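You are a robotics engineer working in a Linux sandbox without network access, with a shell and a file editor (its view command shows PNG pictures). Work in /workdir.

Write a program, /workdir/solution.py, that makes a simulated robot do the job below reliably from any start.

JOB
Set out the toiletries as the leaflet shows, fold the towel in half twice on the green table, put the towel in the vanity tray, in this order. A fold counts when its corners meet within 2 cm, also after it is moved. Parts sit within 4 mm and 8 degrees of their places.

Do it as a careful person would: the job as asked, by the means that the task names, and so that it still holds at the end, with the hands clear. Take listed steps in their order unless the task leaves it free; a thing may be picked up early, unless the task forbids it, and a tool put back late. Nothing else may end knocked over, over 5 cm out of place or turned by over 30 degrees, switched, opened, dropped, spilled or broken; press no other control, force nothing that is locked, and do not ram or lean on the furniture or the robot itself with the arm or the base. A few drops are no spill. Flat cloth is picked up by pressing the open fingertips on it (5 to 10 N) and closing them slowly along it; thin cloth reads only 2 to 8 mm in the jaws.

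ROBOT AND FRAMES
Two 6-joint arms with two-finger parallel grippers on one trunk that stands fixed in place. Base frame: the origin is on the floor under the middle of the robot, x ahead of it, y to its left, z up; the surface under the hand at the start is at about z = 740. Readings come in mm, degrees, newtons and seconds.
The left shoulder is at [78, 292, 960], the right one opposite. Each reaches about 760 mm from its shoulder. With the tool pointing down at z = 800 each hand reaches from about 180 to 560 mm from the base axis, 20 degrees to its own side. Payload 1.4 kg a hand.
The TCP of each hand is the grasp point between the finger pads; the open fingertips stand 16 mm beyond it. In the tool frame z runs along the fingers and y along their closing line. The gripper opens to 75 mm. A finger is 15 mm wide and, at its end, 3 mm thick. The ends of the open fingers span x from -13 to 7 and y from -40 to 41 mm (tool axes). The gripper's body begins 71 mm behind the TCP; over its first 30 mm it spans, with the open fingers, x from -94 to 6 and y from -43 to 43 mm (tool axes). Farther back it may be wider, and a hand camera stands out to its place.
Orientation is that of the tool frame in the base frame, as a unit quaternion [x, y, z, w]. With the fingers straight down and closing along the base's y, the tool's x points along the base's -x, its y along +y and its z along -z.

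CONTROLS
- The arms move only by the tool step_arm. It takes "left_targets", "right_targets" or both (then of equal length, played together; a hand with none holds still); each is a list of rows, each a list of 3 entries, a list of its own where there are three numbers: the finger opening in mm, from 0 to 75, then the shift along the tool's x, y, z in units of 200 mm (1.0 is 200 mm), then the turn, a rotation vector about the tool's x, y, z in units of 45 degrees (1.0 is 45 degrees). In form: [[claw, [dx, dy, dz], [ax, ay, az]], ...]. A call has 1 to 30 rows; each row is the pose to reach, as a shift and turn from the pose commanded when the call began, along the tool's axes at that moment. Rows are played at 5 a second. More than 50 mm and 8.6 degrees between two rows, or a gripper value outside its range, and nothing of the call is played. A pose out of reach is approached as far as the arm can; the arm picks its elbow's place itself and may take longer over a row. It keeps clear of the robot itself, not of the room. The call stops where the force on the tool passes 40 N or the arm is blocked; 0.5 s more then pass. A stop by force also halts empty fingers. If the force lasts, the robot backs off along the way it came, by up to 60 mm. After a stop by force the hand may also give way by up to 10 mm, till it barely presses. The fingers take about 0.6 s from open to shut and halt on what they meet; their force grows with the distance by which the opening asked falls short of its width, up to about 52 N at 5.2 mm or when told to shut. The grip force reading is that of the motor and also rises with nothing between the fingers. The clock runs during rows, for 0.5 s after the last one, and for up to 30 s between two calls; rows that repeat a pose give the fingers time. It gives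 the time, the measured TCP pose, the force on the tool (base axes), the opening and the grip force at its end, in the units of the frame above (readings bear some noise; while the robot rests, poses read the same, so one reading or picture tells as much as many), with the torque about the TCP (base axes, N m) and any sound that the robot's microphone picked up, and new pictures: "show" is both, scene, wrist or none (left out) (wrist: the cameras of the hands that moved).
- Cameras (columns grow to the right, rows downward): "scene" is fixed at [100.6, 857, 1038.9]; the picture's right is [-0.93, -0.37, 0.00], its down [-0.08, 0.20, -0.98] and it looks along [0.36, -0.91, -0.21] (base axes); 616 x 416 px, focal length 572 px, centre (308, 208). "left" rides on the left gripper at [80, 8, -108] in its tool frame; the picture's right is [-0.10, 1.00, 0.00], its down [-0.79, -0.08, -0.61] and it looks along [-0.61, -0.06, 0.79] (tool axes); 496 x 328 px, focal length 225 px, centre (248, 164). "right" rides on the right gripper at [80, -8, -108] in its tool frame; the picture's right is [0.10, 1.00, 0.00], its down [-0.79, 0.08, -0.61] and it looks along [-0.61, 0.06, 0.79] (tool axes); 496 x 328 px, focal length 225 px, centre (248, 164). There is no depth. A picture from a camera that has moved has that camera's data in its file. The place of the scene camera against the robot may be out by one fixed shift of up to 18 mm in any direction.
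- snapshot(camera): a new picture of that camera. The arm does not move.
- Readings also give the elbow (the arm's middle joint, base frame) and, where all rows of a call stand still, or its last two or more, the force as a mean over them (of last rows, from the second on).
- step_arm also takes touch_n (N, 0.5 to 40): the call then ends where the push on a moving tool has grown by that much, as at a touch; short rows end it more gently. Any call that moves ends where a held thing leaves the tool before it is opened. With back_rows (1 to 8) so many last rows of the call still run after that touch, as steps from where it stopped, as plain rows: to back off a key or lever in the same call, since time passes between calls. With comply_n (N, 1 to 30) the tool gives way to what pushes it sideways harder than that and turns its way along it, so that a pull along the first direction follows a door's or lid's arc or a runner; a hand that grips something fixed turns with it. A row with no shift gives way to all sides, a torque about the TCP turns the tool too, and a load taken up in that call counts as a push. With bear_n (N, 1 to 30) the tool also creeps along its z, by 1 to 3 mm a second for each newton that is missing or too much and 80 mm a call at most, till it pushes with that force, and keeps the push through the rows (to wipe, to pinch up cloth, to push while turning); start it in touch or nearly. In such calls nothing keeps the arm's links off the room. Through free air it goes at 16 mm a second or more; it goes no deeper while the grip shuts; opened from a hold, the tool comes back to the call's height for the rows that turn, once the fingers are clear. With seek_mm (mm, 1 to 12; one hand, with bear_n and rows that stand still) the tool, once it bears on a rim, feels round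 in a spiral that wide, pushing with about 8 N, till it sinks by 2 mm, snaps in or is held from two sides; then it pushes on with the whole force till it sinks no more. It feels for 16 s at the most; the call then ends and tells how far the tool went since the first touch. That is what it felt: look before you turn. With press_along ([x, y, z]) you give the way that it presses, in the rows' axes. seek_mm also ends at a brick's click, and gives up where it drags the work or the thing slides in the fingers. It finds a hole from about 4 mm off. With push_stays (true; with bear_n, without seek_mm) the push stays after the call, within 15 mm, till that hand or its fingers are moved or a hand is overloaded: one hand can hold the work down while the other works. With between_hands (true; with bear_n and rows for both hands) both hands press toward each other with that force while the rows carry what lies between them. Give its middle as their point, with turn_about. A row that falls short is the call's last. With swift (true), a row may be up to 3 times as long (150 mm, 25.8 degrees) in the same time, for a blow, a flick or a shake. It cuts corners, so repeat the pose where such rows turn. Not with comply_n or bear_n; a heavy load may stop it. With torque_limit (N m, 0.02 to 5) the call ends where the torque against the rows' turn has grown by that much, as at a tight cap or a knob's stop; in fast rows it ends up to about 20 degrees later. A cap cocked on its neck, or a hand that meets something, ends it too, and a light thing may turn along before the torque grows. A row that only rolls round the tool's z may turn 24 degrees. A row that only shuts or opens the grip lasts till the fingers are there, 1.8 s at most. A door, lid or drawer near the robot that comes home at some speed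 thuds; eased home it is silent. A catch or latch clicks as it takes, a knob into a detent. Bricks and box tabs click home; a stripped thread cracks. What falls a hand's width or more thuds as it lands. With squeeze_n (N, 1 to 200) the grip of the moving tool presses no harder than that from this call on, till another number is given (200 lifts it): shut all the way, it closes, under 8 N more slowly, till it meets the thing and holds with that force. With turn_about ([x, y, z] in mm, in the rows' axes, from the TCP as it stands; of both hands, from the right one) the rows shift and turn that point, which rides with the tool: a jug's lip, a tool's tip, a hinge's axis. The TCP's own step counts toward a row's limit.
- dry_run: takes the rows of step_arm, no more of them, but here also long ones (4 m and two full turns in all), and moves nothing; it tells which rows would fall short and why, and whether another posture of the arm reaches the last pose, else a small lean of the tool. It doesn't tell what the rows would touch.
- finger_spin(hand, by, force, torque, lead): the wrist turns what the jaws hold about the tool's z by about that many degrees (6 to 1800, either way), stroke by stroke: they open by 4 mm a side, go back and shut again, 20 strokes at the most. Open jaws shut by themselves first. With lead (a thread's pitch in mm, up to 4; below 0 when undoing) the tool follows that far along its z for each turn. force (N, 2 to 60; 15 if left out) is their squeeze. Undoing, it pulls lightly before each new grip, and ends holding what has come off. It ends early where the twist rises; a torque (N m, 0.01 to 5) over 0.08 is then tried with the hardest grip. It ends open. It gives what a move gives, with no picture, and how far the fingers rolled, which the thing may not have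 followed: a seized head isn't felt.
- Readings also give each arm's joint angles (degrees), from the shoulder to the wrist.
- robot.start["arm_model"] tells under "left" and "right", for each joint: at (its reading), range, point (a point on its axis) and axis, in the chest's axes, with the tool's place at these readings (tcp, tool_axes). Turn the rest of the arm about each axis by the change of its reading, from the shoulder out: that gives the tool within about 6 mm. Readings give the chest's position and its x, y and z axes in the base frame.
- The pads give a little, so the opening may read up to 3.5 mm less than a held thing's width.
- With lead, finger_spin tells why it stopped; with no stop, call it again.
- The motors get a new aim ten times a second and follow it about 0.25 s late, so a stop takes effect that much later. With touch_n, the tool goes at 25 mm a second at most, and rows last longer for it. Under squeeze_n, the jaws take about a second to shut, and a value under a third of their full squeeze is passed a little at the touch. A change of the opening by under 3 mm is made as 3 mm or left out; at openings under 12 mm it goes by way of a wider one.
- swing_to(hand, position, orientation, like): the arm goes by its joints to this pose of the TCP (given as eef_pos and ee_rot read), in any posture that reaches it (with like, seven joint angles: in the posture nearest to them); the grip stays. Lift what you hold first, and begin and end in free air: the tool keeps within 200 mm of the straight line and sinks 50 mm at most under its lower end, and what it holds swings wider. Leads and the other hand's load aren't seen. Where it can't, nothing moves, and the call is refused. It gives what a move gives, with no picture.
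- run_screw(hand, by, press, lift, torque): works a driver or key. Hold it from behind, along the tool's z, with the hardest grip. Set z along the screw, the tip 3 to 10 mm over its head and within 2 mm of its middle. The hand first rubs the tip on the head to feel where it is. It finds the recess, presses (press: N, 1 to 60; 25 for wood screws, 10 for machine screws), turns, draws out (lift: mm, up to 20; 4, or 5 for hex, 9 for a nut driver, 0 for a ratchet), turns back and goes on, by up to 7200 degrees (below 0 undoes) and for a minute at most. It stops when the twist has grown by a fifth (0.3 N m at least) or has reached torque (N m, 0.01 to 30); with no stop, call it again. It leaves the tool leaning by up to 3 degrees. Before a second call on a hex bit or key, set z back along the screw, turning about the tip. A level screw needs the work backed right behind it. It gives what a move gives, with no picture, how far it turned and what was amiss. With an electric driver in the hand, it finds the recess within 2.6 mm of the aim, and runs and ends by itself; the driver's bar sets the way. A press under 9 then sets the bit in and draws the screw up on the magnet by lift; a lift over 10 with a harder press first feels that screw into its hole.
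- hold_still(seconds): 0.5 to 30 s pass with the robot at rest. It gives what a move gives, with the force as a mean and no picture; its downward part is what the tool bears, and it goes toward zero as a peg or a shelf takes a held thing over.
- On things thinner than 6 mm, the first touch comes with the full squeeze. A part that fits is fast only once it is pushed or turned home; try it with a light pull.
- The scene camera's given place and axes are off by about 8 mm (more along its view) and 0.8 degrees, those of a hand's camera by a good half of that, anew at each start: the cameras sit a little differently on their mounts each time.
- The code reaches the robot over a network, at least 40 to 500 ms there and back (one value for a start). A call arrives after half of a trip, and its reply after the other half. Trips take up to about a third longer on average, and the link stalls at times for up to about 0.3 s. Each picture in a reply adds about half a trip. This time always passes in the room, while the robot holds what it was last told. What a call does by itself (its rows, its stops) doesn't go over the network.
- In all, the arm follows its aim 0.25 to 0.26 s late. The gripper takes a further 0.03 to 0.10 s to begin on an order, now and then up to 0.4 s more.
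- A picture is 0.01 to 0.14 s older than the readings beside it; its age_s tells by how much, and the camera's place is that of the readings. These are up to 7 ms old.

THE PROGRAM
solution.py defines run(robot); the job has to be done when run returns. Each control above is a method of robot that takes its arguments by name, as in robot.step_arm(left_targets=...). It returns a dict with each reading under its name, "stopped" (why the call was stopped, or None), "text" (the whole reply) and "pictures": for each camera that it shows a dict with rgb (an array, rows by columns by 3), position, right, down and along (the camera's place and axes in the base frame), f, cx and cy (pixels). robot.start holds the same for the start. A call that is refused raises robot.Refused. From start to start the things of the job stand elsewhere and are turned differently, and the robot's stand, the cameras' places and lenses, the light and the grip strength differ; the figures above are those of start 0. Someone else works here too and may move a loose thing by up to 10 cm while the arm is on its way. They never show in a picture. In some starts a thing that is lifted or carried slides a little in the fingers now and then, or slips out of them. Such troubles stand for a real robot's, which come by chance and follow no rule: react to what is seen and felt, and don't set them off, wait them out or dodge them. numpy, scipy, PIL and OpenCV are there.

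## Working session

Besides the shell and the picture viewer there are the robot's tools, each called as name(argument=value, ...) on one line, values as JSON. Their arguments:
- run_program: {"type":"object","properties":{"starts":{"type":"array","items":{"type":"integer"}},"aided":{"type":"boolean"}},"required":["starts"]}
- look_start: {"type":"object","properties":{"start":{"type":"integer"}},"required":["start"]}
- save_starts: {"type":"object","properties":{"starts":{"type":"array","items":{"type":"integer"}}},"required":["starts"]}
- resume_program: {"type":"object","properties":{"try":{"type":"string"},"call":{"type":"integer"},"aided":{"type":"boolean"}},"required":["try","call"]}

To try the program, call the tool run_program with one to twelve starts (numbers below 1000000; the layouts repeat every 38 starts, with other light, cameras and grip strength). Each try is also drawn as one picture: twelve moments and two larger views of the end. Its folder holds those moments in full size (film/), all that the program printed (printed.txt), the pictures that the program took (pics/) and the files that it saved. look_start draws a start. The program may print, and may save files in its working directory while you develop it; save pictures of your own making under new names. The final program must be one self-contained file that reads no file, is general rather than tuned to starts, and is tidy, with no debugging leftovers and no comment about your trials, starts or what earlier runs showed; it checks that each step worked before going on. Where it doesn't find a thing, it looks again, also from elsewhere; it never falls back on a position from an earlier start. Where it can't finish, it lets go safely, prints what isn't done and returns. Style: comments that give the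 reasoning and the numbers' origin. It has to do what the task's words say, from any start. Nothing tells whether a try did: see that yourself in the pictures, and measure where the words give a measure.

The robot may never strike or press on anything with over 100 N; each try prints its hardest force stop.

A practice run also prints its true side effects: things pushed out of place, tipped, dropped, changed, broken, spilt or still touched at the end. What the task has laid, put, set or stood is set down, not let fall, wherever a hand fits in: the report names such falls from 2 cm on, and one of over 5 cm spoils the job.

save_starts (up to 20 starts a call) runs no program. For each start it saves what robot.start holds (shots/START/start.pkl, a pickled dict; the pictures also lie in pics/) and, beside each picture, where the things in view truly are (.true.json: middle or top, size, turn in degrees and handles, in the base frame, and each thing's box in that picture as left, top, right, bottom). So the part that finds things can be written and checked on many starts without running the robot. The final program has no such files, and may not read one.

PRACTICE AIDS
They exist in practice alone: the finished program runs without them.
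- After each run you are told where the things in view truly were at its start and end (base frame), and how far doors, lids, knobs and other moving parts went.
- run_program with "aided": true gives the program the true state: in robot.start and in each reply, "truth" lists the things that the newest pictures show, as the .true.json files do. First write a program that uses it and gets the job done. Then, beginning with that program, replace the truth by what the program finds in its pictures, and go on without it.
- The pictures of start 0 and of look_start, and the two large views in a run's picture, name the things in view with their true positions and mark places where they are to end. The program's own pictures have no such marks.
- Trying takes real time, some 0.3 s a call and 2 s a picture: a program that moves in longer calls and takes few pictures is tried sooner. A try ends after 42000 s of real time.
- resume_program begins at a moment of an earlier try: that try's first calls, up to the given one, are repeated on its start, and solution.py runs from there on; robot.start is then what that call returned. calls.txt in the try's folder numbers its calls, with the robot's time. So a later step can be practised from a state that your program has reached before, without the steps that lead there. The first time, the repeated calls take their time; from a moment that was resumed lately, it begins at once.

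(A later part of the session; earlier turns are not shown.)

```bash
cd /workdir && cat src/40_room.py src/20_view.py && cat nf.sh && cat src/dev.py
```

```text
# ---------------------------------------------------------------- the room

CRUISE = 900.0  # a hand at this height passes over everything on the table but the leaflet
NO_LOAD = np.zeros((0, 4))


class Chart:
    """A grid of square cells on the level, for maps."""

    def __init__(self, low, high, step):
        self.low, self.step = np.array(low[:2], float), step
        self.cells = grid(np.arange(low[0], high[0], step), np.arange(low[1], high[1], step))

    def read(self, image, points):
        return pick(image, ((points[..., :2] - self.low) / self.step)[..., ::-1])

    def hull(self, mask):
        corners = cv2.convexHull(np.argwhere(mask)[:, ::-1].astype(np.int32))
        return cv2.fillConvexPoly(np.zeros(mask.shape, np.uint8), corners, 1) > 0

    def depth(self, mask):
        """How far each cell lies inside the mask; below zero outside."""
        return (ndimage.distance_transform_edt(mask) - ndimage.distance_transform_edt(~mask)
                + np.where(mask, -0.5, 0.5)) * self.step


def largest(mask):
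    labels = ndimage.label(mask)[0]
    return labels == np.bincount(labels.ravel(), minlength=2)[1:].argmax() + 1


class Room:
    """Where the table is, what stands on it, and how the hands get about without meeting anything."""

    def __init__(self, body, tray, views):
        self.body, self.tray = body, tray
        self.chart = Chart([-400, -850], [1300, 1300], 5.0)
        self.green = self.seen = 0
        self.things = {}  # name: balls (x, y, z, radius)
        self.add(views)
        for arm in body.arms:  # look on toward the table's ends, as far as the way is known to be free
            for swung in (-20, -45, -70, -95):
                q = PARKED + [swung, 0, 0, 0, 0, 0]
                p, R = arm.pose(q)
                if self.clearance(arm, p, R) < 20 or self.chart.read(self.table, p - 250 * R[:, 0]) < 0:
                    break
                body.swing({arm: q})
                views.append(body.look(arm))
                self.add(views[-1:])

    def add(self, views):
        chart, cells = self.chart, at(self.chart.cells, TABLE_Z)
        for view in views:
            green = ndimage.binary_opening(view.table() & (np.hypot(view.red, view.blue) < 0.12), iterations=2)
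            self.green = self.green + (view.sample(green, cells) > 0.5)
            self.seen = self.seen + (view.sample(view.free, cells) > 0.5)
        own = self.tray.to_own(cells)[..., :2]
        tray = (np.abs(own) < TRAY_HALF + 4).all(-1)
        top = largest((self.green > 0) | tray)
        top = chart.hull(top & (self.green >= np.maximum(2, 0.8 * self.seen)))
        # Behind the tray, whatever hides the table is the leaflet's stand. Beyond the table there may be
        # walls, except on the robot's side.
        stand = top & (own[..., 0] > TRAY_HALF[0] + 4) & (self.green < np.maximum(1, 0.25 * self.seen))
        stand = ndimage.binary_opening(stand, np.ones((9, 9)))
        shoulders = np.min([norm(chart.cells - arm.base[:2]) for arm in self.body.arms], 0) < 130
        self.air, self.stand = chart.depth(chart.hull(top | shoulders)), chart.depth(stand)
        self.table = chart.depth(top & ~stand)
        self.place_tray(self.tray)

    def place_tray(self, tray):
        beside = (np.abs(tray.to_own(at(self.chart.cells, 0.0))[..., :2]) > TRAY_HALF + 4).any(-1)
        self.tray, self.bare = tray, self.chart.depth((self.table > 0) & beside)

    def follow_tray(self, views):
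        """The tray is loose: find it anew in these views, and let it correct their poses."""
        fits = [fit for fit in (TrayFit(view, self.tray) for view in views) if fit.good]
        fits = [fit for fit in fits or filter(None, map(find_tray, views)) if abs(wrap(fit.tray().yaw - self.tray.yaw)) < 60]
        if fits:
            self.place_tray(Tray(*np.mean([[*fit.tray().origin[:2], fit.tray().yaw] for fit in fits], 0)))
        note("tray", len(views), len(fits), self.tray.origin, self.tray.yaw)  #dbg
        for fit in fits:
            fit.view.eye, fit.view.axes = self.tray.to_room(fit.eye), self.tray.axes @ fit.axes
        return bool(fits)

    def clearance(self, arm, p, R, gap=OPEN, ignore=(), load=NO_LOAD):
        """For each pose, how far the hand and its load stay from everything. The fingers may touch table and tray."""
        balls = np.r_[hand_balls(gap), load]
        centres, radii = p[..., None, :] + balls[:, :3] @ np.swapaxes(R, -1, -2), balls[:, 3]
        beside = norm(np.maximum(np.abs(self.tray.to_own(centres)) - [*TRAY_HALF, TRAY_TOP], 0))
        ground = np.minimum(beside, centres[..., 2] - TABLE_Z)
        stand = -self.chart.read(self.stand, centres - 0.4 * (centres[..., 2:] - TABLE_Z) * self.tray.axes[:, 0])  # it leans back
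        room = np.minimum.reduce([self.chart.read(self.air, centres), stand, np.where(radii > 12, ground, np.inf)])
        other = placed_balls(self.body.left if arm is self.body.right else self.body.right)
        return (np.minimum(room, self.distance(centres, ignore, arms=other)) - radii).min(-1)

    def distance(self, points, ignore, **more):
        """From each point to the nearest of the things."""
        balls = np.concatenate([NO_LOAD] + [b for name, b in dict(self.things, **more).items() if name not in ignore])
        return (norm(points[..., None, :] - balls[:, :3]) - balls[:, 3]).min(-1, initial=np.inf)

    def best_pose(self, arm, p, R, cost, gap=OPEN, ignore=(), margin=8.0):
        """The index of the cheapest of these poses that is in reach and clear, or None."""
        p = np.broadcast_to(p, (len(R), 3))
        order = np.argsort(cost)
        for some in np.array_split(order, len(order) // 60 + 1):
            some = some[self.clearance(arm, p[some], R[some], gap, ignore) > margin]
            reached = arm.solve(p[some], R[some], margin=5.0)[1] if len(some) else []
            if any(reached):
                return some[reached][0]
        return None

    def travel(self, arm, p, R, heights=(CRUISE, CRUISE + 60), **what):
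        """Go to a pose: up, across at the lowest of the heights at which the way is clear, and down."""
        here, goal = arm.pose(), arm.solve(p, R)[0]
        for height in heights:
            ends = [arm.solve(at(place, height), axes, q)[0] if place[2] < height and norm((here[0] - p)[:2]) > 30 else q
                    for place, axes, q in ((*here, arm.q), (p, R, goal))]
            way = np.linspace(*ends, 30)[2:-2]
            if self.clearance(arm, *arm.pose(way), arm.gap, **what).min() > 8 and arm.elbow_room(way).min() > 4:
                break
        if norm(arm.pose(ends[0])[0] - here[0]) > 8:
            self.body.move(arm, arm.pose(ends[0]))
        self.body.swing({arm: np.array([ends[1], goal])})

    def look_at(self, arm, point, distance, side=0.0):
        """Take a picture of a point from as steeply above as the arm reaches, `side` degrees to the left of that."""
        yaw, pitch, lean, share = grid(np.arange(-45, 46, 15), np.arange(-15, 61, 5), [0, 0.5, 1],
                                       [0.8, 0.9, 1, 1.2]).reshape(-1, 4).T
        R = tool(bearing(point - arm.base) + yaw, pitch, -side * lean)
        # The line of sight through the middle of the strip that the fingers leave free: 17 degrees off the tool's z.
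        p = point - apply(R, arm.mount()[0] + distance * share[:, None] * [-0.29, 0.0, 0.96])
        cost = np.abs(pitch + 12) + 0.7 * np.abs(yaw) + 80 * np.abs(share - 1) + (2 * abs(side) + 1) * (1 - lean)
        best = self.best_pose(arm, p, R, cost + 1e3 * (p[:, 2] < TABLE_Z + 60), arm.gap, margin=15.0)
        if best is None:
            return None
        self.travel(arm, p[best], R[best])
        return self.body.look(arm)

    def look(self, spot):
        """Two pictures of a spot, from either side, by the nearer hand."""
        arm = min(self.body.arms, key=lambda arm: norm(arm.base - spot))
        self.make_way(arm)
        if arm.gap:  # shut fingers hide least
            self.body.move(arm, (at(arm.pose()[0], max(CRUISE, arm.pose()[0][2])), arm.pose()[1]))
            self.body.grip(arm, 0)
        return list(filter(None, (self.look_at(arm, spot, 340, side) for side in (-15, 15))))

    def make_way(self, arm):
        self.park(*[other for other in self.body.arms if other is not arm])

    def park(self, *arms):
        """Draw the hands in, swung as far to their own sides as there is room."""
        for arm in arms:
            q = PARKED + np.outer(np.arange(-30, 21, 5), [1, 0, 0, 0, 0, 0])
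            p, R = arm.pose(q)
            best = np.minimum(self.clearance(arm, p, R), 30).argmax()
            if np.abs(arm.q - q[best]).max() > 3:
                self.travel(arm, p[best], R[best])


def placed_balls(arm):
    """Balls that fill out a hand and its forearm where they are now."""
    (p, R), joints, balls = arm.pose(), arm.chain(arm.q)[2][0], hand_balls(arm.gap)
    balls = balls[(balls[:, 3] > 10) | (balls[:, 2] > 0)]
    return np.r_[np.c_[p + balls[:, :3] @ R.T, balls[:, 3] + 15], np.c_[np.linspace(joints[2], joints[3], 5), [65] * 5]]


# ---------------------------------------------------------------- pictures

def camera_axes(picture):
    return turn(turn_of(np.c_[picture["right"], picture["down"], picture["along"]]))


def log_colour(rgb):
    """log(red / green) and log(blue / green): these hardly change in a shadow."""
    logs = np.log(cv2.GaussianBlur(rgb.astype(np.float32), (0, 0), 0.8) + 3)
    return logs[..., 0] - logs[..., 1], logs[..., 2] - logs[..., 1]


def table_colour(rgb):
    """The table's colour in one camera. All colours are measured against it,
    which takes out the cast of that camera and of the light."""
    red, blue = log_colour(rgb)
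    green = (red + blue < -0.18) & (red < 0.04) & (red > -0.4) & (blue > -0.45) & (rgb[..., 1] > 45)
    return np.array([np.median(red[green]), np.median(blue[green])]) if green.any() else np.array([-0.19, -0.17])


class View:
    """One hand picture with the calibrated pose of its camera."""

    def __init__(self, arm, picture):
        self.arm, self.opening = arm, arm.opening
        self.f, self.middle = picture["f"], np.array([picture["cx"], picture["cy"]]) - 0.5
        self.size = np.array(picture["rgb"].shape[1::-1])
        self.rgb = picture["rgb"] * np.exp([-arm.white[0], 0, -arm.white[1]]).astype(np.float32)
        self.light = self.rgb.mean(2)
        self.red, self.blue = log_colour(self.rgb)
        # The picture's own pose is given more finely than the joint readings.
        R = camera_axes(picture) @ arm.eye_axes.T
        read_p, read_R = arm.chain(arm.q)[:2]
        miss = np.r_[picture["position"] - R @ arm.eye - read_p[0], turn_of(R @ read_R[0].T)]
        self.q = arm.q + np.linalg.solve(arm.jacobian(arm.q)[0], miss) + arm.slack
        self.place()

    def place(self):
        """Work out the camera's pose and what its own hand hides, by the present calibration."""
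        self.eye, self.axes = self.arm.camera(*self.arm.pose(self.q))
        finger = np.array([(7, 0, 15), (7, 3, 15), (-6, 0, 16), (6, 24, -60), (6, 28, -72), (6, 19, -45),
                           (6, 0, -72), (-94, 0, -58), (-94, 24, -72)], float)
        parts = [(finger + [0, self.opening / 2, 0]) * [1, side, 1] for side in (-1, 1)]
        parts.append(grid([-94.0, 6.0], [-45.0, 45.0], [-100.0, -63.0]).reshape(-1, 3))
        hand = np.zeros(self.light.shape, np.uint8)
        for part in parts:
            cv2.fillConvexPoly(hand, cv2.convexHull(np.rint(self.project(part, *self.arm.mount())).astype(np.int32)), 1)
        self.free = cv2.dilate(hand, np.ones((5, 5), np.uint8)) == 0

    def project(self, points, eye=None, axes=None):
        local = (points - self.eye) @ self.axes if eye is None else (points - eye) @ axes
        return local[..., :2] / np.maximum(local[..., 2:], 1) * self.f + self.middle

    def rays(self, pixels):
        return at((pixels - self.middle) / self.f, 1.0) @ self.axes.T

    def hit(self, pixels, z):
        """Where the pixels' rays meet the level z."""
        rays = self.rays(pixels)
        return self.eye + rays * ((z - self.eye[2]) / np.minimum(rays[..., 2:], -1e-3))

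    def sample(self, image, points):
        """What an image of this view shows at points in the room (0 outside the picture)."""
        return pick(image, self.project(points))

    def table(self):
        return self.free & (self.red < 0.11) & (self.red + self.blue < 0.16) & (self.light > 14)

    def wood(self):
        return self.free & (self.red > 0.37) & (self.blue < -0.08)


def pick(image, pixels):
    columns, rows = np.reshape(pixels, (-1, 2)).T
    return ndimage.map_coordinates(np.asarray(image, np.float32), [rows, columns], order=1).reshape(pixels.shape[:-1])


def strongest(slopes, offsets):
    """For each row of slopes across an edge: where it peaks, to a fraction of a step, and how high."""
    rows, i = np.arange(len(slopes)), slopes[:, 1:-1].argmax(1) + 1
    before, peak, after = slopes[rows, i - 1], slopes[rows, i], slopes[rows, i + 1]
    fraction = np.clip(0.5 * (before - after) / (before - 2 * peak + after - 1e-9), -0.5, 0.5)
    proper = (peak >= np.maximum(before, after)) & (np.minimum(before, after) > 0)
    return offsets[i] + fraction * (offsets[1] - offsets[0]), peak * proper


f () 
{ 
    awk -F'[][]' -v a=$2 -v b=$3 '$2>=a && $2<=b' runs/$1/notes.txt | cut -c1-${4:-190}
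}

# ======== development only
import pickle as _pickle, time as _time, traceback as _tb, zlib as _zlib
_LOG = []; _NOTES = []; _T = {}
def note(*a):
    s = ' '.join(np.array2string(x, precision=1 if np.abs(x).max(initial=0) > 30 else 2, suppress_small=True, max_line_width=400).replace('\n', '') if isinstance(x, np.ndarray) else ('%.2f' % x if isinstance(x, (float, np.floating)) else str(x)) for x in a)
    _NOTES.append('[%d] %s' % (len(_LOG) - 1, s))
def truth(name):
    return _T.get(name)
def _keep(r):
    r = dict(r)
    for t in r.get('truth') or []:
        _T[t['name'] + ('_top' if 'top' in t else '')] = t
    r['pictures'] = {k: dict(v, rgb=cv2.imencode('.png', v['rgb'])[1]) for k, v in r.get('pictures', {}).items()}
    return r
class _Logged:
    def __init__(s, robot):
        s._r = robot; s.start = robot.start; s.Refused = robot.Refused; _LOG.append(('start', {}, _keep(robot.start)))
    def __getattr__(s, n):
        def f(**k):
            _snap()
            try: r = getattr(s._r, n)(**k)
            except s.Refused as e:
                _LOG.append((n, k, str(e))); note('REFUSED', n, str(e)); raise
            _LOG.append((n, k, _keep(r)))
            extra = [x + ': ' + str(r[x]) for x in r if not x.startswith(('left_', 'right_', 'chest', 'left joints', 'right joints')) and x not in ('stopped', 'text', 'time_s', 'truth', 'pictures', 'taken')]
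            if extra: note('   >>', n, *extra)
            return r
        return f
_run = run
def run(robot):
    t = _time.time(); c = _time.process_time()
    try: _run(_Logged(robot))
    except Exception:
        note(_tb.format_exc()); print(_tb.format_exc()[-300:])
    note('real', _time.time() - t, 'cpu', _time.process_time() - c)
    _dump_state(); _pickle.dump(_LOG, open('log.pkl', 'wb')); open('notes.txt', 'w').write('\n'.join(_NOTES) + '\n')

def _unpack(r):
    return dict(r, pictures={k: dict(v, rgb=cv2.imdecode(v['rgb'], 1)) for k, v in r['pictures'].items()})
class _Replay:
    class Refused(Exception): pass
    def __init__(s, d): s.L = _pickle.load(open('/workdir/runs/%s/log.pkl' % d, 'rb')); s.i = 0; s.start = _unpack(s.L[0][2])
    def __getattr__(s, n):
        def f(**k):
            s.i += 1; assert s.L[s.i][0] == n
            if isinstance(s.L[s.i][2], str): raise s.Refused(s.L[s.i][2])
            _LOG.append(s.L[s.i]); _keep(dict(s.L[s.i][2], pictures={}))
            return _unpack(s.L[s.i][2])
        return f
def mine(tray, p):
    """true base coordinates -> the program's frame"""
    t = truth('vanity tray_top')
    return tray.to_room((np.array(p) - at(t['top'], 0)) @ turn((t['yaw'] + 90) * UP) + [0, 34, 0])
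_KEPT = {}; _SNAPS = {}
def keep(**k): _KEPT.update(k)
def _snap():
    import copy
    if 'body' in _KEPT: _SNAPS[len(_LOG) - 1] = [copy.deepcopy(a.__dict__) for a in _KEPT['body'].arms]
def _dump_state():
    _snap()
    _pickle.dump((_SNAPS, {k: (type(v).__name__, {a: b for a, b in v.__dict__.items() if isinstance(b, (np.ndarray, float, int, str, bool, np.floating))}) for k, v in _KEPT.items() if k != 'body'}), open('state.pkl', 'wb'))
def resume(robot, d, call):
    """body and kept objects as they were after that call of that try"""
    snaps, objs = _pickle.load(open('/workdir/runs/%s/state.pkl' % d, 'rb'))
    L = _pickle.load(open('/workdir/runs/%s/log.pkl' % d, 'rb'))
    del _LOG[:]; _T.clear()
    for e in L[:call + 1]:
        _LOG.append(e if len(_LOG) == 0 or isinstance(e[2], str) else (e[0], e[1], dict(e[2], pictures={})))
        if not isinstance(e[2], str): _keep(dict(e[2], pictures={}))
    body = Body.__new__(Body); body.robot = robot; body.arms = []
    for s in snaps[call]:
        a = Arm.__new__(Arm); a.__dict__.update(s); a.read(robot.start); body.arms.append(a)
    body.left, body.right = body.arms
    out = {}
    for k, (c, s) in objs.items():
        o = globals()[c].__new__(globals()[c]); o.__dict__.update(s); out[k] = o
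    keep(body=body, **out)
    return body, out
def ortho(views, cells, z=745.):
    ims = []
    for v in views:
        m = v.project(at(cells, z)).astype(np.float32)
        ims.append(cv2.remap(v.rgb * v.free[..., None], m, None, cv2.INTER_LINEAR))
    ims = np.array(ims); w = (ims[..., 1:2] > 5) * ims[..., 1:2] ** 2
    return (ims * w).sum(0) / (w.sum(0) + 1e-6)
def corners_true(tray):
    t = truth('towel')
    return mine(tray, t['own_corners']) if t and truth('vanity tray_top') else np.zeros((0, 3))
_SHOTS = []
def shot(room, o):
    """picture of the work area in the tray's frame, 2 mm a pixel"""
    cells = room.tray.to_room(at(grid(np.arange(300, -300, -2.), np.arange(1000, 20, -2.)), 745.))
    im = np.clip(ortho(o.views, cells) * [0.83, 1, 0.85], 0, 255).astype(np.uint8)
    cs = cv2.findContours((o.chart.read(o.mask, cells) > .5).astype(np.uint8), cv2.RETR_LIST, cv2.CHAIN_APPROX_NONE)[0]
    for c in cs: im[c[::4, 0, 1], c[::4, 0, 0]] = (0, 0, 255)
    _SHOTS.append([len(_LOG) - 1, im, room.tray])
    C = corners_true(room.tray)
    for i, c in enumerate(C): mark(c, (255, 0, 0), '%d:%d' % (i, c[2] - 740))
    cv2.putText(im, '%d %.2f' % (len(_LOG) - 1, o.cover), (4, 14), 0, 0.5, (255, 255, 0))
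    note('shot', len(o.views), 'cover', o.cover, C.round(), truth('towel') and truth('towel')['lies_open'])
    _save_shot()
def _px(p):
    o = _SHOTS[-1][2].to_own(at(p, 0.)); return (int(round((1000 - o[1]) / 2)), int(round((300 - o[0]) / 2)))
def _save_shot(): cv2.imwrite('shot%04d.png' % _SHOTS[-1][0], _SHOTS[-1][1][..., ::-1])
def mark(p, colour=(255, 255, 0), text='', to=None):
    if not _SHOTS: return
    im = _SHOTS[-1][1]; cv2.circle(im, _px(p), 2, colour, -1)
    if to is not None: cv2.line(im, _px(p), _px(to), colour, 1)
    if text: cv2.putText(im, text, (_px(p)[0] + 3, _px(p)[1] - 3), 0, 0.35, colour)
    _save_shot()
def prepare(robot):
    body = Body(robot); keep(body=body)
    tray, views = calibrate(body)
    room = Room(body, tray, views); keep(tray=tray, room=room)
    room.park(body.right)
    return room
def resume_room(robot, d, call):
    body, K = resume(robot, d, call); room = K['room']; room.body = body; room.tray = K['tray']; room.things = {}
    room.chart = Chart([-400, -850], [1300, 1300], 5.0)
    return room
def st(room, tag, *cams):
    for c in cams or ('scene',): room.body.robot.snapshot(camera=c)
    L = room.body.left; t = truth('towel')
    note(tag, corners_true(room.tray).round(), t['lies_open'], t['top_z'], 'gap', L.opening, 'tips', L.pose()[0] + L.pose()[1] @ PINCH)
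    return corners_true(room.tray)
_NAMES = {'lotion': 'lotion bottle', 'mouthwash': 'mouthwash bottle', 'bath gel': 'bath gel bottle', 'dental kit': 'dental kit', 'soap': 'wrapped soap'}
def off_truth(tray, item, foot, axes):
    """centre minus true centre, yaw minus true yaw, true tilt"""
    t = truth(_NAMES[item.name])
    if not t or not truth('vanity tray_top'): return np.zeros(0)
    return np.r_[foot + item.height / 2 * axes[:, 2] - mine(tray, t['centre']), 0 if item.round else wrap(bearing(axes[:, 1]) - t['yaw'], 180), t['tilt']].round(1)
```

```bash
cd /workdir && for s in 19 14 21 29; do echo == $s; grep -E "plan|TROUBLE|STOPPED|find |SLID|gripped" runs/021_start$s/notes.txt | cut -c1-170 | tail -32; done
```

```text
== 19
[66] find lotion 0.24 [0.31 0.67] [186.  277.2 751.5] [ 0.76 -0.65  0.01] [0.24]
[66] find mouthwash 0.61 [0.62 0.96] [405.3 117.9 741.8] [0. 0. 1.] [0.61]
[66] find bath gel 0.54 [0.56 0.94] [396.7 296.  744.7] [-0.01 -0.03  1.  ] [0.54]
[66] find dental kit 0.51 [0.56 0.86] [440.6  66.4 740.6] [ 0.01 -0.    1.  ] [0.5  0.47 0.44 0.29]
[66] find soap 0.70 [0.71 0.97] [544.7 -27.1 742. ] [-0.01  0.01  1.  ] [0.7]
== 14
[58] plan lotion right pitch 30.00 yaws 48.94 0.00 cost 20.79 direct
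[69] gripped lotion 0.60 28.90 30.00 hand off [1.09 0.13 1.46] item [-1.49 -2.52  2.93]
[88] plan mouthwash right pitch 20.00 yaws -36.11 0.00 cost 14.48 direct
[99] gripped mouthwash 0.59 28.90 30.00 hand off [ 0.31 -0.18  0.48] item [-0.25  0.85  0.64]
[100] STOPPED stopped in row 4 (right hand): the held thing left the tool; the commanded pose is now the measured one
[104] TROUBLE stopped in row 4 (right hand): the held thing left the tool; the commanded pose is now the measured one
[118] find mouthwash 0.39 [0.4  0.94] [ 348.7 -352.4  708.6] [-0.18 -0.04  0.98] [0.35 0.35 0.25]
[118] find mouthwash 0.61 [0.64 0.94] [ 335.6 -363.7  760.6] [ 0.27  0.96 -0.02] [0.61 0.6  0.54 0.54 0.48 0.48 0.45]
[118] TROUBLE the mouthwash cannot be brought to its well
[130] find mouthwash 0.38 [0.4  0.93] [ 362.8 -309.6  707.4] [-0.2   0.1   0.98] [0.35 0.3  0.29]
[130] find mouthwash 0.62 [0.65 0.94] [ 335.9 -363.2  758.5] [ 0.27  0.96 -0.02] [0.62 0.61 0.56 0.48 0.47 0.46 0.45]
[130] TROUBLE the mouthwash cannot be brought to its well
[142] find mouthwash 0.39 [0.42 0.88] [ 349.3 -350.5  712.9] [-0.21 -0.07  0.97] [0.34 0.32 0.32]
[142] find mouthwash 0.61 [0.64 0.94] [ 335.2 -363.6  761.8] [ 0.28  0.96 -0.02] [0.61 0.61 0.59 0.53 0.48 0.48 0.46]
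[142] TROUBLE the mouthwash cannot be brought to its well
[154] find mouthwash 0.41 [0.42 0.94] [ 350.5 -350.5  708.3] [-0.2  -0.06  0.98] [0.37 0.36 0.3 ]
[154] plan mouthwash right pitch 20.00 yaws -40.84 0.00 cost 25.88 direct
[161] TROUBLE the mouthwash is no longer where it was
[175] find mouthwash 0.37 [0.39 0.93] [ 360.2 -312.   708.9] [-0.15  0.13  0.98] [0.39 0.38 0.34]
[175] find mouthwash 0.59 [0.62 0.94] [ 335.3 -363.8  761.9] [ 0.29  0.96 -0.05] [0.59 0.59 0.56 0.55 0.47 0.46 0.44]
[175] TROUBLE the mouthwash cannot be brought to its well
[187] find mouthwash 0.40 [0.41 0.94] [ 350.  -350.3  709.7] [-0.22 -0.07  0.97] [0.39 0.36 0.29]
[187] find mouthwash 0.61 [0.64 0.94] [ 335.6 -364.   761.2] [ 0.27  0.96 -0.02] [0.61 0.6  0.59 0.51 0.48 0.47 0.45]
[187] TROUBLE the mouthwash cannot be brought to its well
[199] find mouthwash 0.38 [0.4  0.94] [ 349.8 -350.7  709.7] [-0.23 -0.05  0.97] [0.32 0.29 0.27]
[199] find mouthwash 0.62 [0.64 0.94] [ 335.6 -363.4  760.5] [ 0.27  0.96 -0.01] [0.61 0.61 0.61 0.59 0.48 0.47 0.44]
[199] TROUBLE the mouthwash cannot be brought to its well
[211] find mouthwash 0.37 [0.39 0.94] [ 361.8 -311.6  712.8] [-0.19  0.11  0.98] [0.35 0.33 0.32]
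[211] find mouthwash 0.62 [0.65 0.94] [ 335.7 -363.7  760.8] [ 0.28  0.96 -0.02] [0.62 0.6  0.57 0.54 0.48 0.48 0.43]
[211] TROUBLE the mouthwash cannot be brought to its well
    arm, grasp, goal, axes = self.plan(item)
  File "solution.py", line 1210, in plan
== 21
[225] TROUBLE the lotion is no longer where it was
[233] plan mouthwash right pitch 25.00 yaws 26.06 15.00 cost 83.59 direct
[243] gripped mouthwash 0.40 29.30 30.00 hand off [2.18 0.38 1.  ] item [ 1.23  0.92 -1.13]
[246] in hand [0.35 0.35 0.35 0.36 0.46 0.33 0.39] [  0.89   0.43 -15.82] [ 0.02 -0.02] SLID
[265] TROUBLE the mouthwash does not stand where it was put
[279] find mouthwash 0.24 [0.28 0.79] [597.1 -95.2 712.7] [0.01 0.27 0.96] [0.22 0.15]
[279] find mouthwash 0.45 [0.57 0.69] [597.9 -61.  757.3] [ 1.   -0.    0.04] [0.46 0.44 0.42 0.39 0.39 0.37 0.36]
[279] TROUBLE the mouthwash cannot be brought to its well
[291] find mouthwash 0.26 [0.32 0.76] [598.2 -73.4 713.6] [-0.1   0.08  0.99] [0.23 0.2  0.15]
[291] find mouthwash 0.44 [0.61 0.6 ] [597.1 -63.7 758.2] [1.   0.01 0.06] [0.43 0.41 0.4  0.4  0.38 0.37 0.36]
[291] TROUBLE the mouthwash cannot be brought to its well
[303] find mouthwash 0.27 [0.32 0.75] [590.5 -69.7 714.6] [-0.01  0.03  1.  ] [0.23 0.23 0.14]
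[303] find mouthwash 0.45 [0.6  0.65] [595.6 -63.6 759.4] [1.   0.   0.09] [0.44 0.44 0.41 0.41 0.4  0.39 0.36]
[303] TROUBLE the mouthwash cannot be brought to its well
[315] find mouthwash 0.29 [0.36 0.73] [587.8 -57.9 715.3] [ 0.05 -0.14  0.99] [0.24 0.2  0.14]
[315] find mouthwash 0.44 [0.6  0.61] [593.2 -64.5 762.3] [1.   0.   0.07] [0.46 0.43 0.41 0.4  0.39 0.39 0.38]
[315] TROUBLE the mouthwash cannot be brought to its well
[327] find mouthwash 0.28 [0.35 0.72] [591.4 -59.9 713.7] [ 0.   -0.11  0.99] [0.26 0.22 0.14]
[327] find mouthwash 0.36 [0.38 0.91] [544.8 -61.8 757. ] [1.   0.01 0.03] [0.44 0.43 0.41 0.4  0.4  0.4  0.36]
[336] find mouthwash 0.28 [0.35 0.72] [591.4 -59.9 713.7] [ 0.   -0.11  0.99] [0.26 0.22 0.14]
[336] find mouthwash 0.36 [0.38 0.91] [544.8 -61.8 757. ] [1.   0.01 0.03] [0.44 0.43 0.41 0.4  0.4  0.4  0.36]
[343] find mouthwash 0.15 [0.29 0.32] [619.2 -94.3 739.9] [0.03 0.06 1.  ] [0.16 0.16]
[343] find mouthwash 0.46 [0.61 0.64] [595.8 -65.5 760.8] [1.   0.03 0.05] [0.47 0.45 0.42 0.41 0.41 0.4  0.37]
[343] TROUBLE the mouthwash cannot be brought to its well
[355] find mouthwash 0.29 [0.36 0.75] [585.8 -59.2 716. ] [ 0.05 -0.13  0.99] [0.23 0.2  0.14]
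[355] find mouthwash 0.43 [0.61 0.58] [593.  -64.9 762.6] [1.   0.   0.06] [0.41 0.41 0.4  0.39 0.39 0.38 0.36]
[355] TROUBLE the mouthwash cannot be brought to its well
[367] find mouthwash 0.29 [0.34 0.8 ] [592.  -69.5 711.2] [0.03 0.02 1.  ] [0.24 0.24 0.14]
[367] find mouthwash 0.42 [0.45 0.92] [682.6 -70.1 770.1] [-0.99  0.1  -0.11] [0.41 0.41 0.41 0.39 0.37 0.37 0.37]
[367] TROUBLE the mouthwash cannot be brought to its well
    arm, grasp, goal, axes = self.plan(item)
  File "solution.py", line 1210, in plan
== 29
[177] plan dental kit right pitch 15.00 yaws 40.77 0.00 cost 15.08 direct
[188] gripped dental kit 0.55 33.50 34.00 hand off [-0.93  0.42  0.49] item [ 0.27  0.55 -0.58]
[205] plan soap right pitch 20.00 yaws -5.60 0.00 cost 12.08 direct
[216] gripped soap 0.58 42.90 46.00 hand off [-0.58  0.11  1.53] item [ 0.26  0.21 -0.86]
[241] plan lotion right pitch 30.00 yaws 26.92 15.00 cost 200.14 [-80. -15. 746.]
[251] gripped lotion 0.31 30.00 30.00 hand off [1.6  0.07 2.25] item [-0.53  2.28 -3.99]
[255] in hand [0.36 0.36 0.36 0.3  0.29 0.35 0.48] [-8.27 -0.57  2.43] [8.55 1.28] SLID
[264] plan lotion right pitch 40.00 yaws 14.09 15.00 cost 93.27 direct
[274] gripped lotion 0.51 28.90 30.00 hand off [2.22 0.01 0.58] item [ 0.61  0.66 -0.62]
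[308] plan mouthwash right pitch 30.00 yaws 13.27 15.00 cost 81.79 direct
[316] TROUBLE the mouthwash is no longer where it was
[324] plan lotion right pitch 35.00 yaws -19.18 15.00 cost 216.43 [-80. -15. 746.]
[331] TROUBLE the lotion is no longer where it was
[339] plan lotion right pitch 35.00 yaws -19.26 15.00 cost 214.68 [-80. -15. 746.]
[346] TROUBLE the lotion is no longer where it was
[354] plan lotion right pitch 30.00 yaws 23.02 15.00 cost 196.12 [-80. -15. 746.]
[364] gripped lotion 0.30 29.70 30.00 hand off [0.02 0.07 1.24] item [-1.73 -0.81 -4.88]
[377] plan lotion right pitch 40.00 yaws 17.53 15.00 cost 91.77 direct
[387] gripped lotion 0.50 29.20 30.00 hand off [ 1.54 -0.05  1.4 ] item [ 0.14  0.77 -0.23]
[500] TROUBLE the lotion does not go into its well
[514] find lotion 0.43 [0.45 0.96] [ 486.9 -195.2  745.1] [-0. -0.  1.] [0.43]
[514] TROUBLE the lotion cannot be brought to its well
[526] find lotion 0.45 [0.46 0.96] [ 486.9 -194.9  745.7] [-0.  0.  1.] [0.45]
[526] TROUBLE the lotion cannot be brought to its well
[538] find lotion 0.44 [0.45 0.96] [ 488.1 -196.1  744.1] [-0.    0.01  1.  ] [0.44]
[538] TROUBLE the lotion cannot be brought to its well
[550] find lotion 0.44 [0.45 0.96] [ 487.5 -196.   744.8] [-0.  0.  1.] [0.43]
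[550] TROUBLE the lotion cannot be brought to its well
[562] find lotion 0.44 [0.45 0.96] [ 487.1 -195.1  745.8] [-0.01  0.    1.  ] [0.44]
[562] TROUBLE the lotion cannot be brought to its well
    arm, grasp, goal, axes = self.plan(item)
  File "solution.py", line 1210, in plan
```

```bash
cd /workdir && source nf.sh; f 021_start29 55 112 170; echo ....; f 021_start29 228 345 170 | grep -v -E "nudge|lower"
```

```text
[63] find lotion 0.46 [0.47 0.96] [373.8  49.3 734.8] [0.05 0.02 1.  ] [0.45]
[63] rest lotion 0.42 [0.43 0.96] [376.9  51.8 739.9] off truth [-0.6  0.4 -0.1  0.   0. ]
[63] find mouthwash 0.50 [0.52 0.96] [ 397.5 -252.8  739. ] [0.02 0.   1.  ] [0.52]
[63] rest mouthwash 0.50 [0.51 0.96] [ 399.  -252.7  739.9] off truth [-0.1 -0.2 -0.1  0.   0. ]
[63] find bath gel 0.38 [0.51 0.62] [ 393.5 -198.3  741.1] [-0.02 -0.01  1.  ] [0.37]
[63] find bath gel 0.24 [0.33 0.63] [ 425.8 -252.9  776.9] [-0.46  0.87  0.17] [0.29 0.28 0.26 0.24 0.24 0.23 0.22]
[63] find dental kit 0.44 [0.46 0.93] [ 471.1 -383.2  740.9] [-0.02  0.01  1.  ] [0.43 0.43 0.3  0.3 ]
[63] rest dental kit 0.43 [0.46 0.92] [ 470.1 -382.3  740.1] off truth [-0.7 -1.2  0.1 -0.2  0. ]
[63] find soap 0.59 [0.6  0.97] [ 564.2 -374.   742.5] [-0.02  0.04  1.  ] [0.59 0.45 0.43 0.41 0.36]
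[63] rest soap 0.58 [0.59 0.97] [ 565.1 -374.4  740.3] off truth [-1.7  0.2  0.3  0.   0. ]
[72] find bath gel 0.35 [0.5  0.58] [ 391.6 -198.6  737.1] [0.01 0.01 1.  ] [0.34]
[72] find bath gel 0.25 [0.31 0.69] [ 363.4 -261.3  757.7] [0.46 0.87 0.16] [0.33 0.3  0.3  0.29 0.26 0.25 0.23]
[78] find bath gel 0.35 [0.5  0.58] [ 391.6 -198.6  737.1] [0.01 0.01 1.  ] [0.34]
[78] find bath gel 0.25 [0.31 0.69] [ 363.4 -261.3  757.7] [0.46 0.87 0.16] [0.33 0.3  0.28 0.28 0.26 0.26 0.25]
[87] find bath gel 0.42 [0.54 0.67] [ 391.6 -198.1  739.7] [ 0.01 -0.    1.  ] [0.41]
[87] rest bath gel 0.42 [0.54 0.66] [ 392.2 -198.3  739.9] off truth [-1.6  0.3 -0.1  0.   0. ]
[87] plan lotion right pitch 50.00 yaws 46.64 0.00 cost 30.01 direct
[92] rest lotion 0.41 [0.45 0.89] [378.1  58.3 740.5] off truth [0.6 7.  0.5 0.  0. ]
[96]   near score 0.53
[98] gripped lotion 0.51 28.90 30.00 hand off [0.22 0.65 0.12] item [-1.98 -1.66  1.47]
[102] in hand [0.46 0.46 0.46 0.44 0.29 0.41 0.45] [-0.02  0.44  0.42] [0.49 0.06] 
[102]   mouth 56 16 True [-1.22  0.02 -0.77]
[105]   mouth 56 16 True [-1.22  0.02 -0.77]
[105]   mouth 45 12 True [-0.95  0.06 -1.4 ]
[105] in hand [0.45 0.45 0.45 0.45 0.29 0.41 0.46] [-0.52 -0.34 -0.1 ] [0.49 0.26] 
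[105]   off truth [2.8 0.5 0.8 0.  0. ]
[107]     nudge [-2.37 -0.06  2.48]
[108]     nudge [-1.07 -0.37  2.73]
[109]     nudge [-0.98 -0.25  2.85]
[110]     nudge [ 0.12 -0.2   3.47]
[110]   try [1. 0.] J3 70
[111]     lower [-0.52  0.12 10.6 ]
[112]     lower [-0.54  0.18  2.32]
....
[233] at well soap 0.51 [0.55 0.91] [1.32 0.1  0.11] truth [ 1.  0. -0. -0. -0.]
[241] tray 2 1 [ 580.1 -175.7    0. ] 1.73
[241] at well lotion 0.44 [0.46 0.94] [-2.24  5.29  0.05] truth [ 1.  1. -0. -0. -0.]
[241]    leaning 0.47 [8.9  5.06 5.96] [-0.22  0.01  0.97]
[241] at well mouthwash 0.46 [0.48 0.94] [-4.52  6.44 -0.03] truth [-1.1  2.  -0.  -0.  -0. ]
[241]    leaning 0.49 [6.56 5.88 4.09] [-0.2   0.02  0.98]
[241] at well bath gel 0.42 [0.44 0.93] [-3.99  6.46  0.  ] truth [-0. -0. -0. -0. -0.]
[241]    leaning 0.43 [-4.12  6.95  2.12] [-0.03  0.    1.  ]
[241] at well dental kit 0.42 [0.46 0.88] [-4.88  7.45 -0.06] truth [ 1.   0.  -0.  -1.7 -0. ]
[241]    leaning 0.49 [1.66 7.26 2.97] [-0.1   0.01  1.  ]
[241] at well soap 0.56 [0.58 0.95] [-3.14  8.48 -0.09] truth [ 1.  0. -0. -0. -0.]
[241]    leaning 0.58 [-5.79 10.05  2.63] [ 0.08 -0.04  1.  ]
[241] plan lotion right pitch 30.00 yaws 26.92 15.00 cost 200.14 [-80. -15. 746.]
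[245] rest lotion 0.30 [0.33 0.89] [ 699.9 -277.   754.2] off truth [-2.9 -2.9  5.2  0.   0. ]
[249]   near score 0.38
[251] gripped lotion 0.31 30.00 30.00 hand off [1.6  0.07 2.25] item [-0.53  2.28 -3.99]
[255] in hand [0.36 0.36 0.36 0.3  0.29 0.35 0.48] [-8.27 -0.57  2.43] [8.55 1.28] SLID
[264] rest lotion 0.41 [0.45 0.89] [ 500.7 -193.2  745.9] off truth [-0.1  8.9 -0.1  0.   0. ]
[264] plan lotion right pitch 40.00 yaws 14.09 15.00 cost 93.27 direct
[268] rest lotion 0.44 [0.48 0.89] [ 500.8 -193.6  745.9] off truth [-0.1  8.5 -0.1  0.   0. ]
[272]   near score 0.52
[274] gripped lotion 0.51 28.90 30.00 hand off [2.22 0.01 0.58] item [ 0.61  0.66 -0.62]
[278] in hand [0.46 0.46 0.46 0.46 0.27 0.34 0.43] [-0.62  0.93  0.33] [ 0.62 -0.43] 
[278]   mouth 58 8 True [-3.44 -3.46  0.2 ]
[281]   mouth 58 8 True [-3.44 -3.46  0.2 ]
[281]   mouth 49 5 True [-2.26 -3.42  0.28]
[281] in hand [0.43 0.43 0.43 0.43 0.26 0.34 0.43] [-0.45 -0.82 -0.03] [0.27 0.46] 
[281]   off truth [-4.2 -1.5  4.5  0.   2. ]
[287]   try [1. 0.] J3 40
[292] in hand [0.46 0.46 0.46 0.46 0.27 0.36 0.44] [-0.85 -0.34  0.2 ] [1.11 0.15] 
[292]   off truth [-4.4  0.9  5.   0.   4. ]
[298]   try [1.5 0. ] J3 46
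[308] at well lotion 0.32 [0.34 0.89] [-1.33 -0.35  0.99] truth [ 1.  0. -0. -0. -0.]
[308] plan mouthwash right pitch 30.00 yaws 13.27 15.00 cost 81.79 direct
[313] rest mouthwash 0.28 [0.33 0.78] [ 648.1 -271.4  751.9] off truth [-1.6  3.5  3.1  0.   0. ]
[316] TROUBLE the mouthwash is no longer where it was
[324] tray 2 1 [ 580.7 -176.2    0. ] 2.27
[324] at well lotion 0.45 [0.47 0.94] [-2.36  4.51 -0.02] truth [ 1.  0. -0. -0. -0.]
[324]    leaning 0.47 [6.52 4.61 5.18] [-0.19  0.01  0.98]
[324] at well mouthwash 0.47 [0.49 0.94] [-5.1   6.79 -0.11] truth [-1.1  2.  -0.  -0.  -0. ]
[324]    leaning 0.49 [4.3  7.35 2.64] [-0.16 -0.    0.99]
[324] plan lotion right pitch 35.00 yaws -19.18 15.00 cost 216.43 [-80. -15. 746.]
[328] rest lotion 0.28 [0.3  0.89] [ 698.9 -278.7  752.8] off truth [-4.1 -2.1  4.1  0.   0. ]
[331] TROUBLE the lotion is no longer where it was
[339] tray 2 1 [ 579.  -176.1    0. ] 1.34
[339] at well lotion 0.42 [0.44 0.94] [-1.05  5.79 -0.01] truth [ 1.  0. -0. -0. -0.]
[339]    leaning 0.45 [8.13 5.96 3.09] [-0.17  0.    0.99]
[339] plan lotion right pitch 35.00 yaws -19.26 15.00 cost 214.68 [-80. -15. 746.]
[343] rest lotion 0.29 [0.32 0.89] [ 700.2 -280.1  750.8] off truth [ 1.3 -1.9  2.3  0.   0. ]
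```

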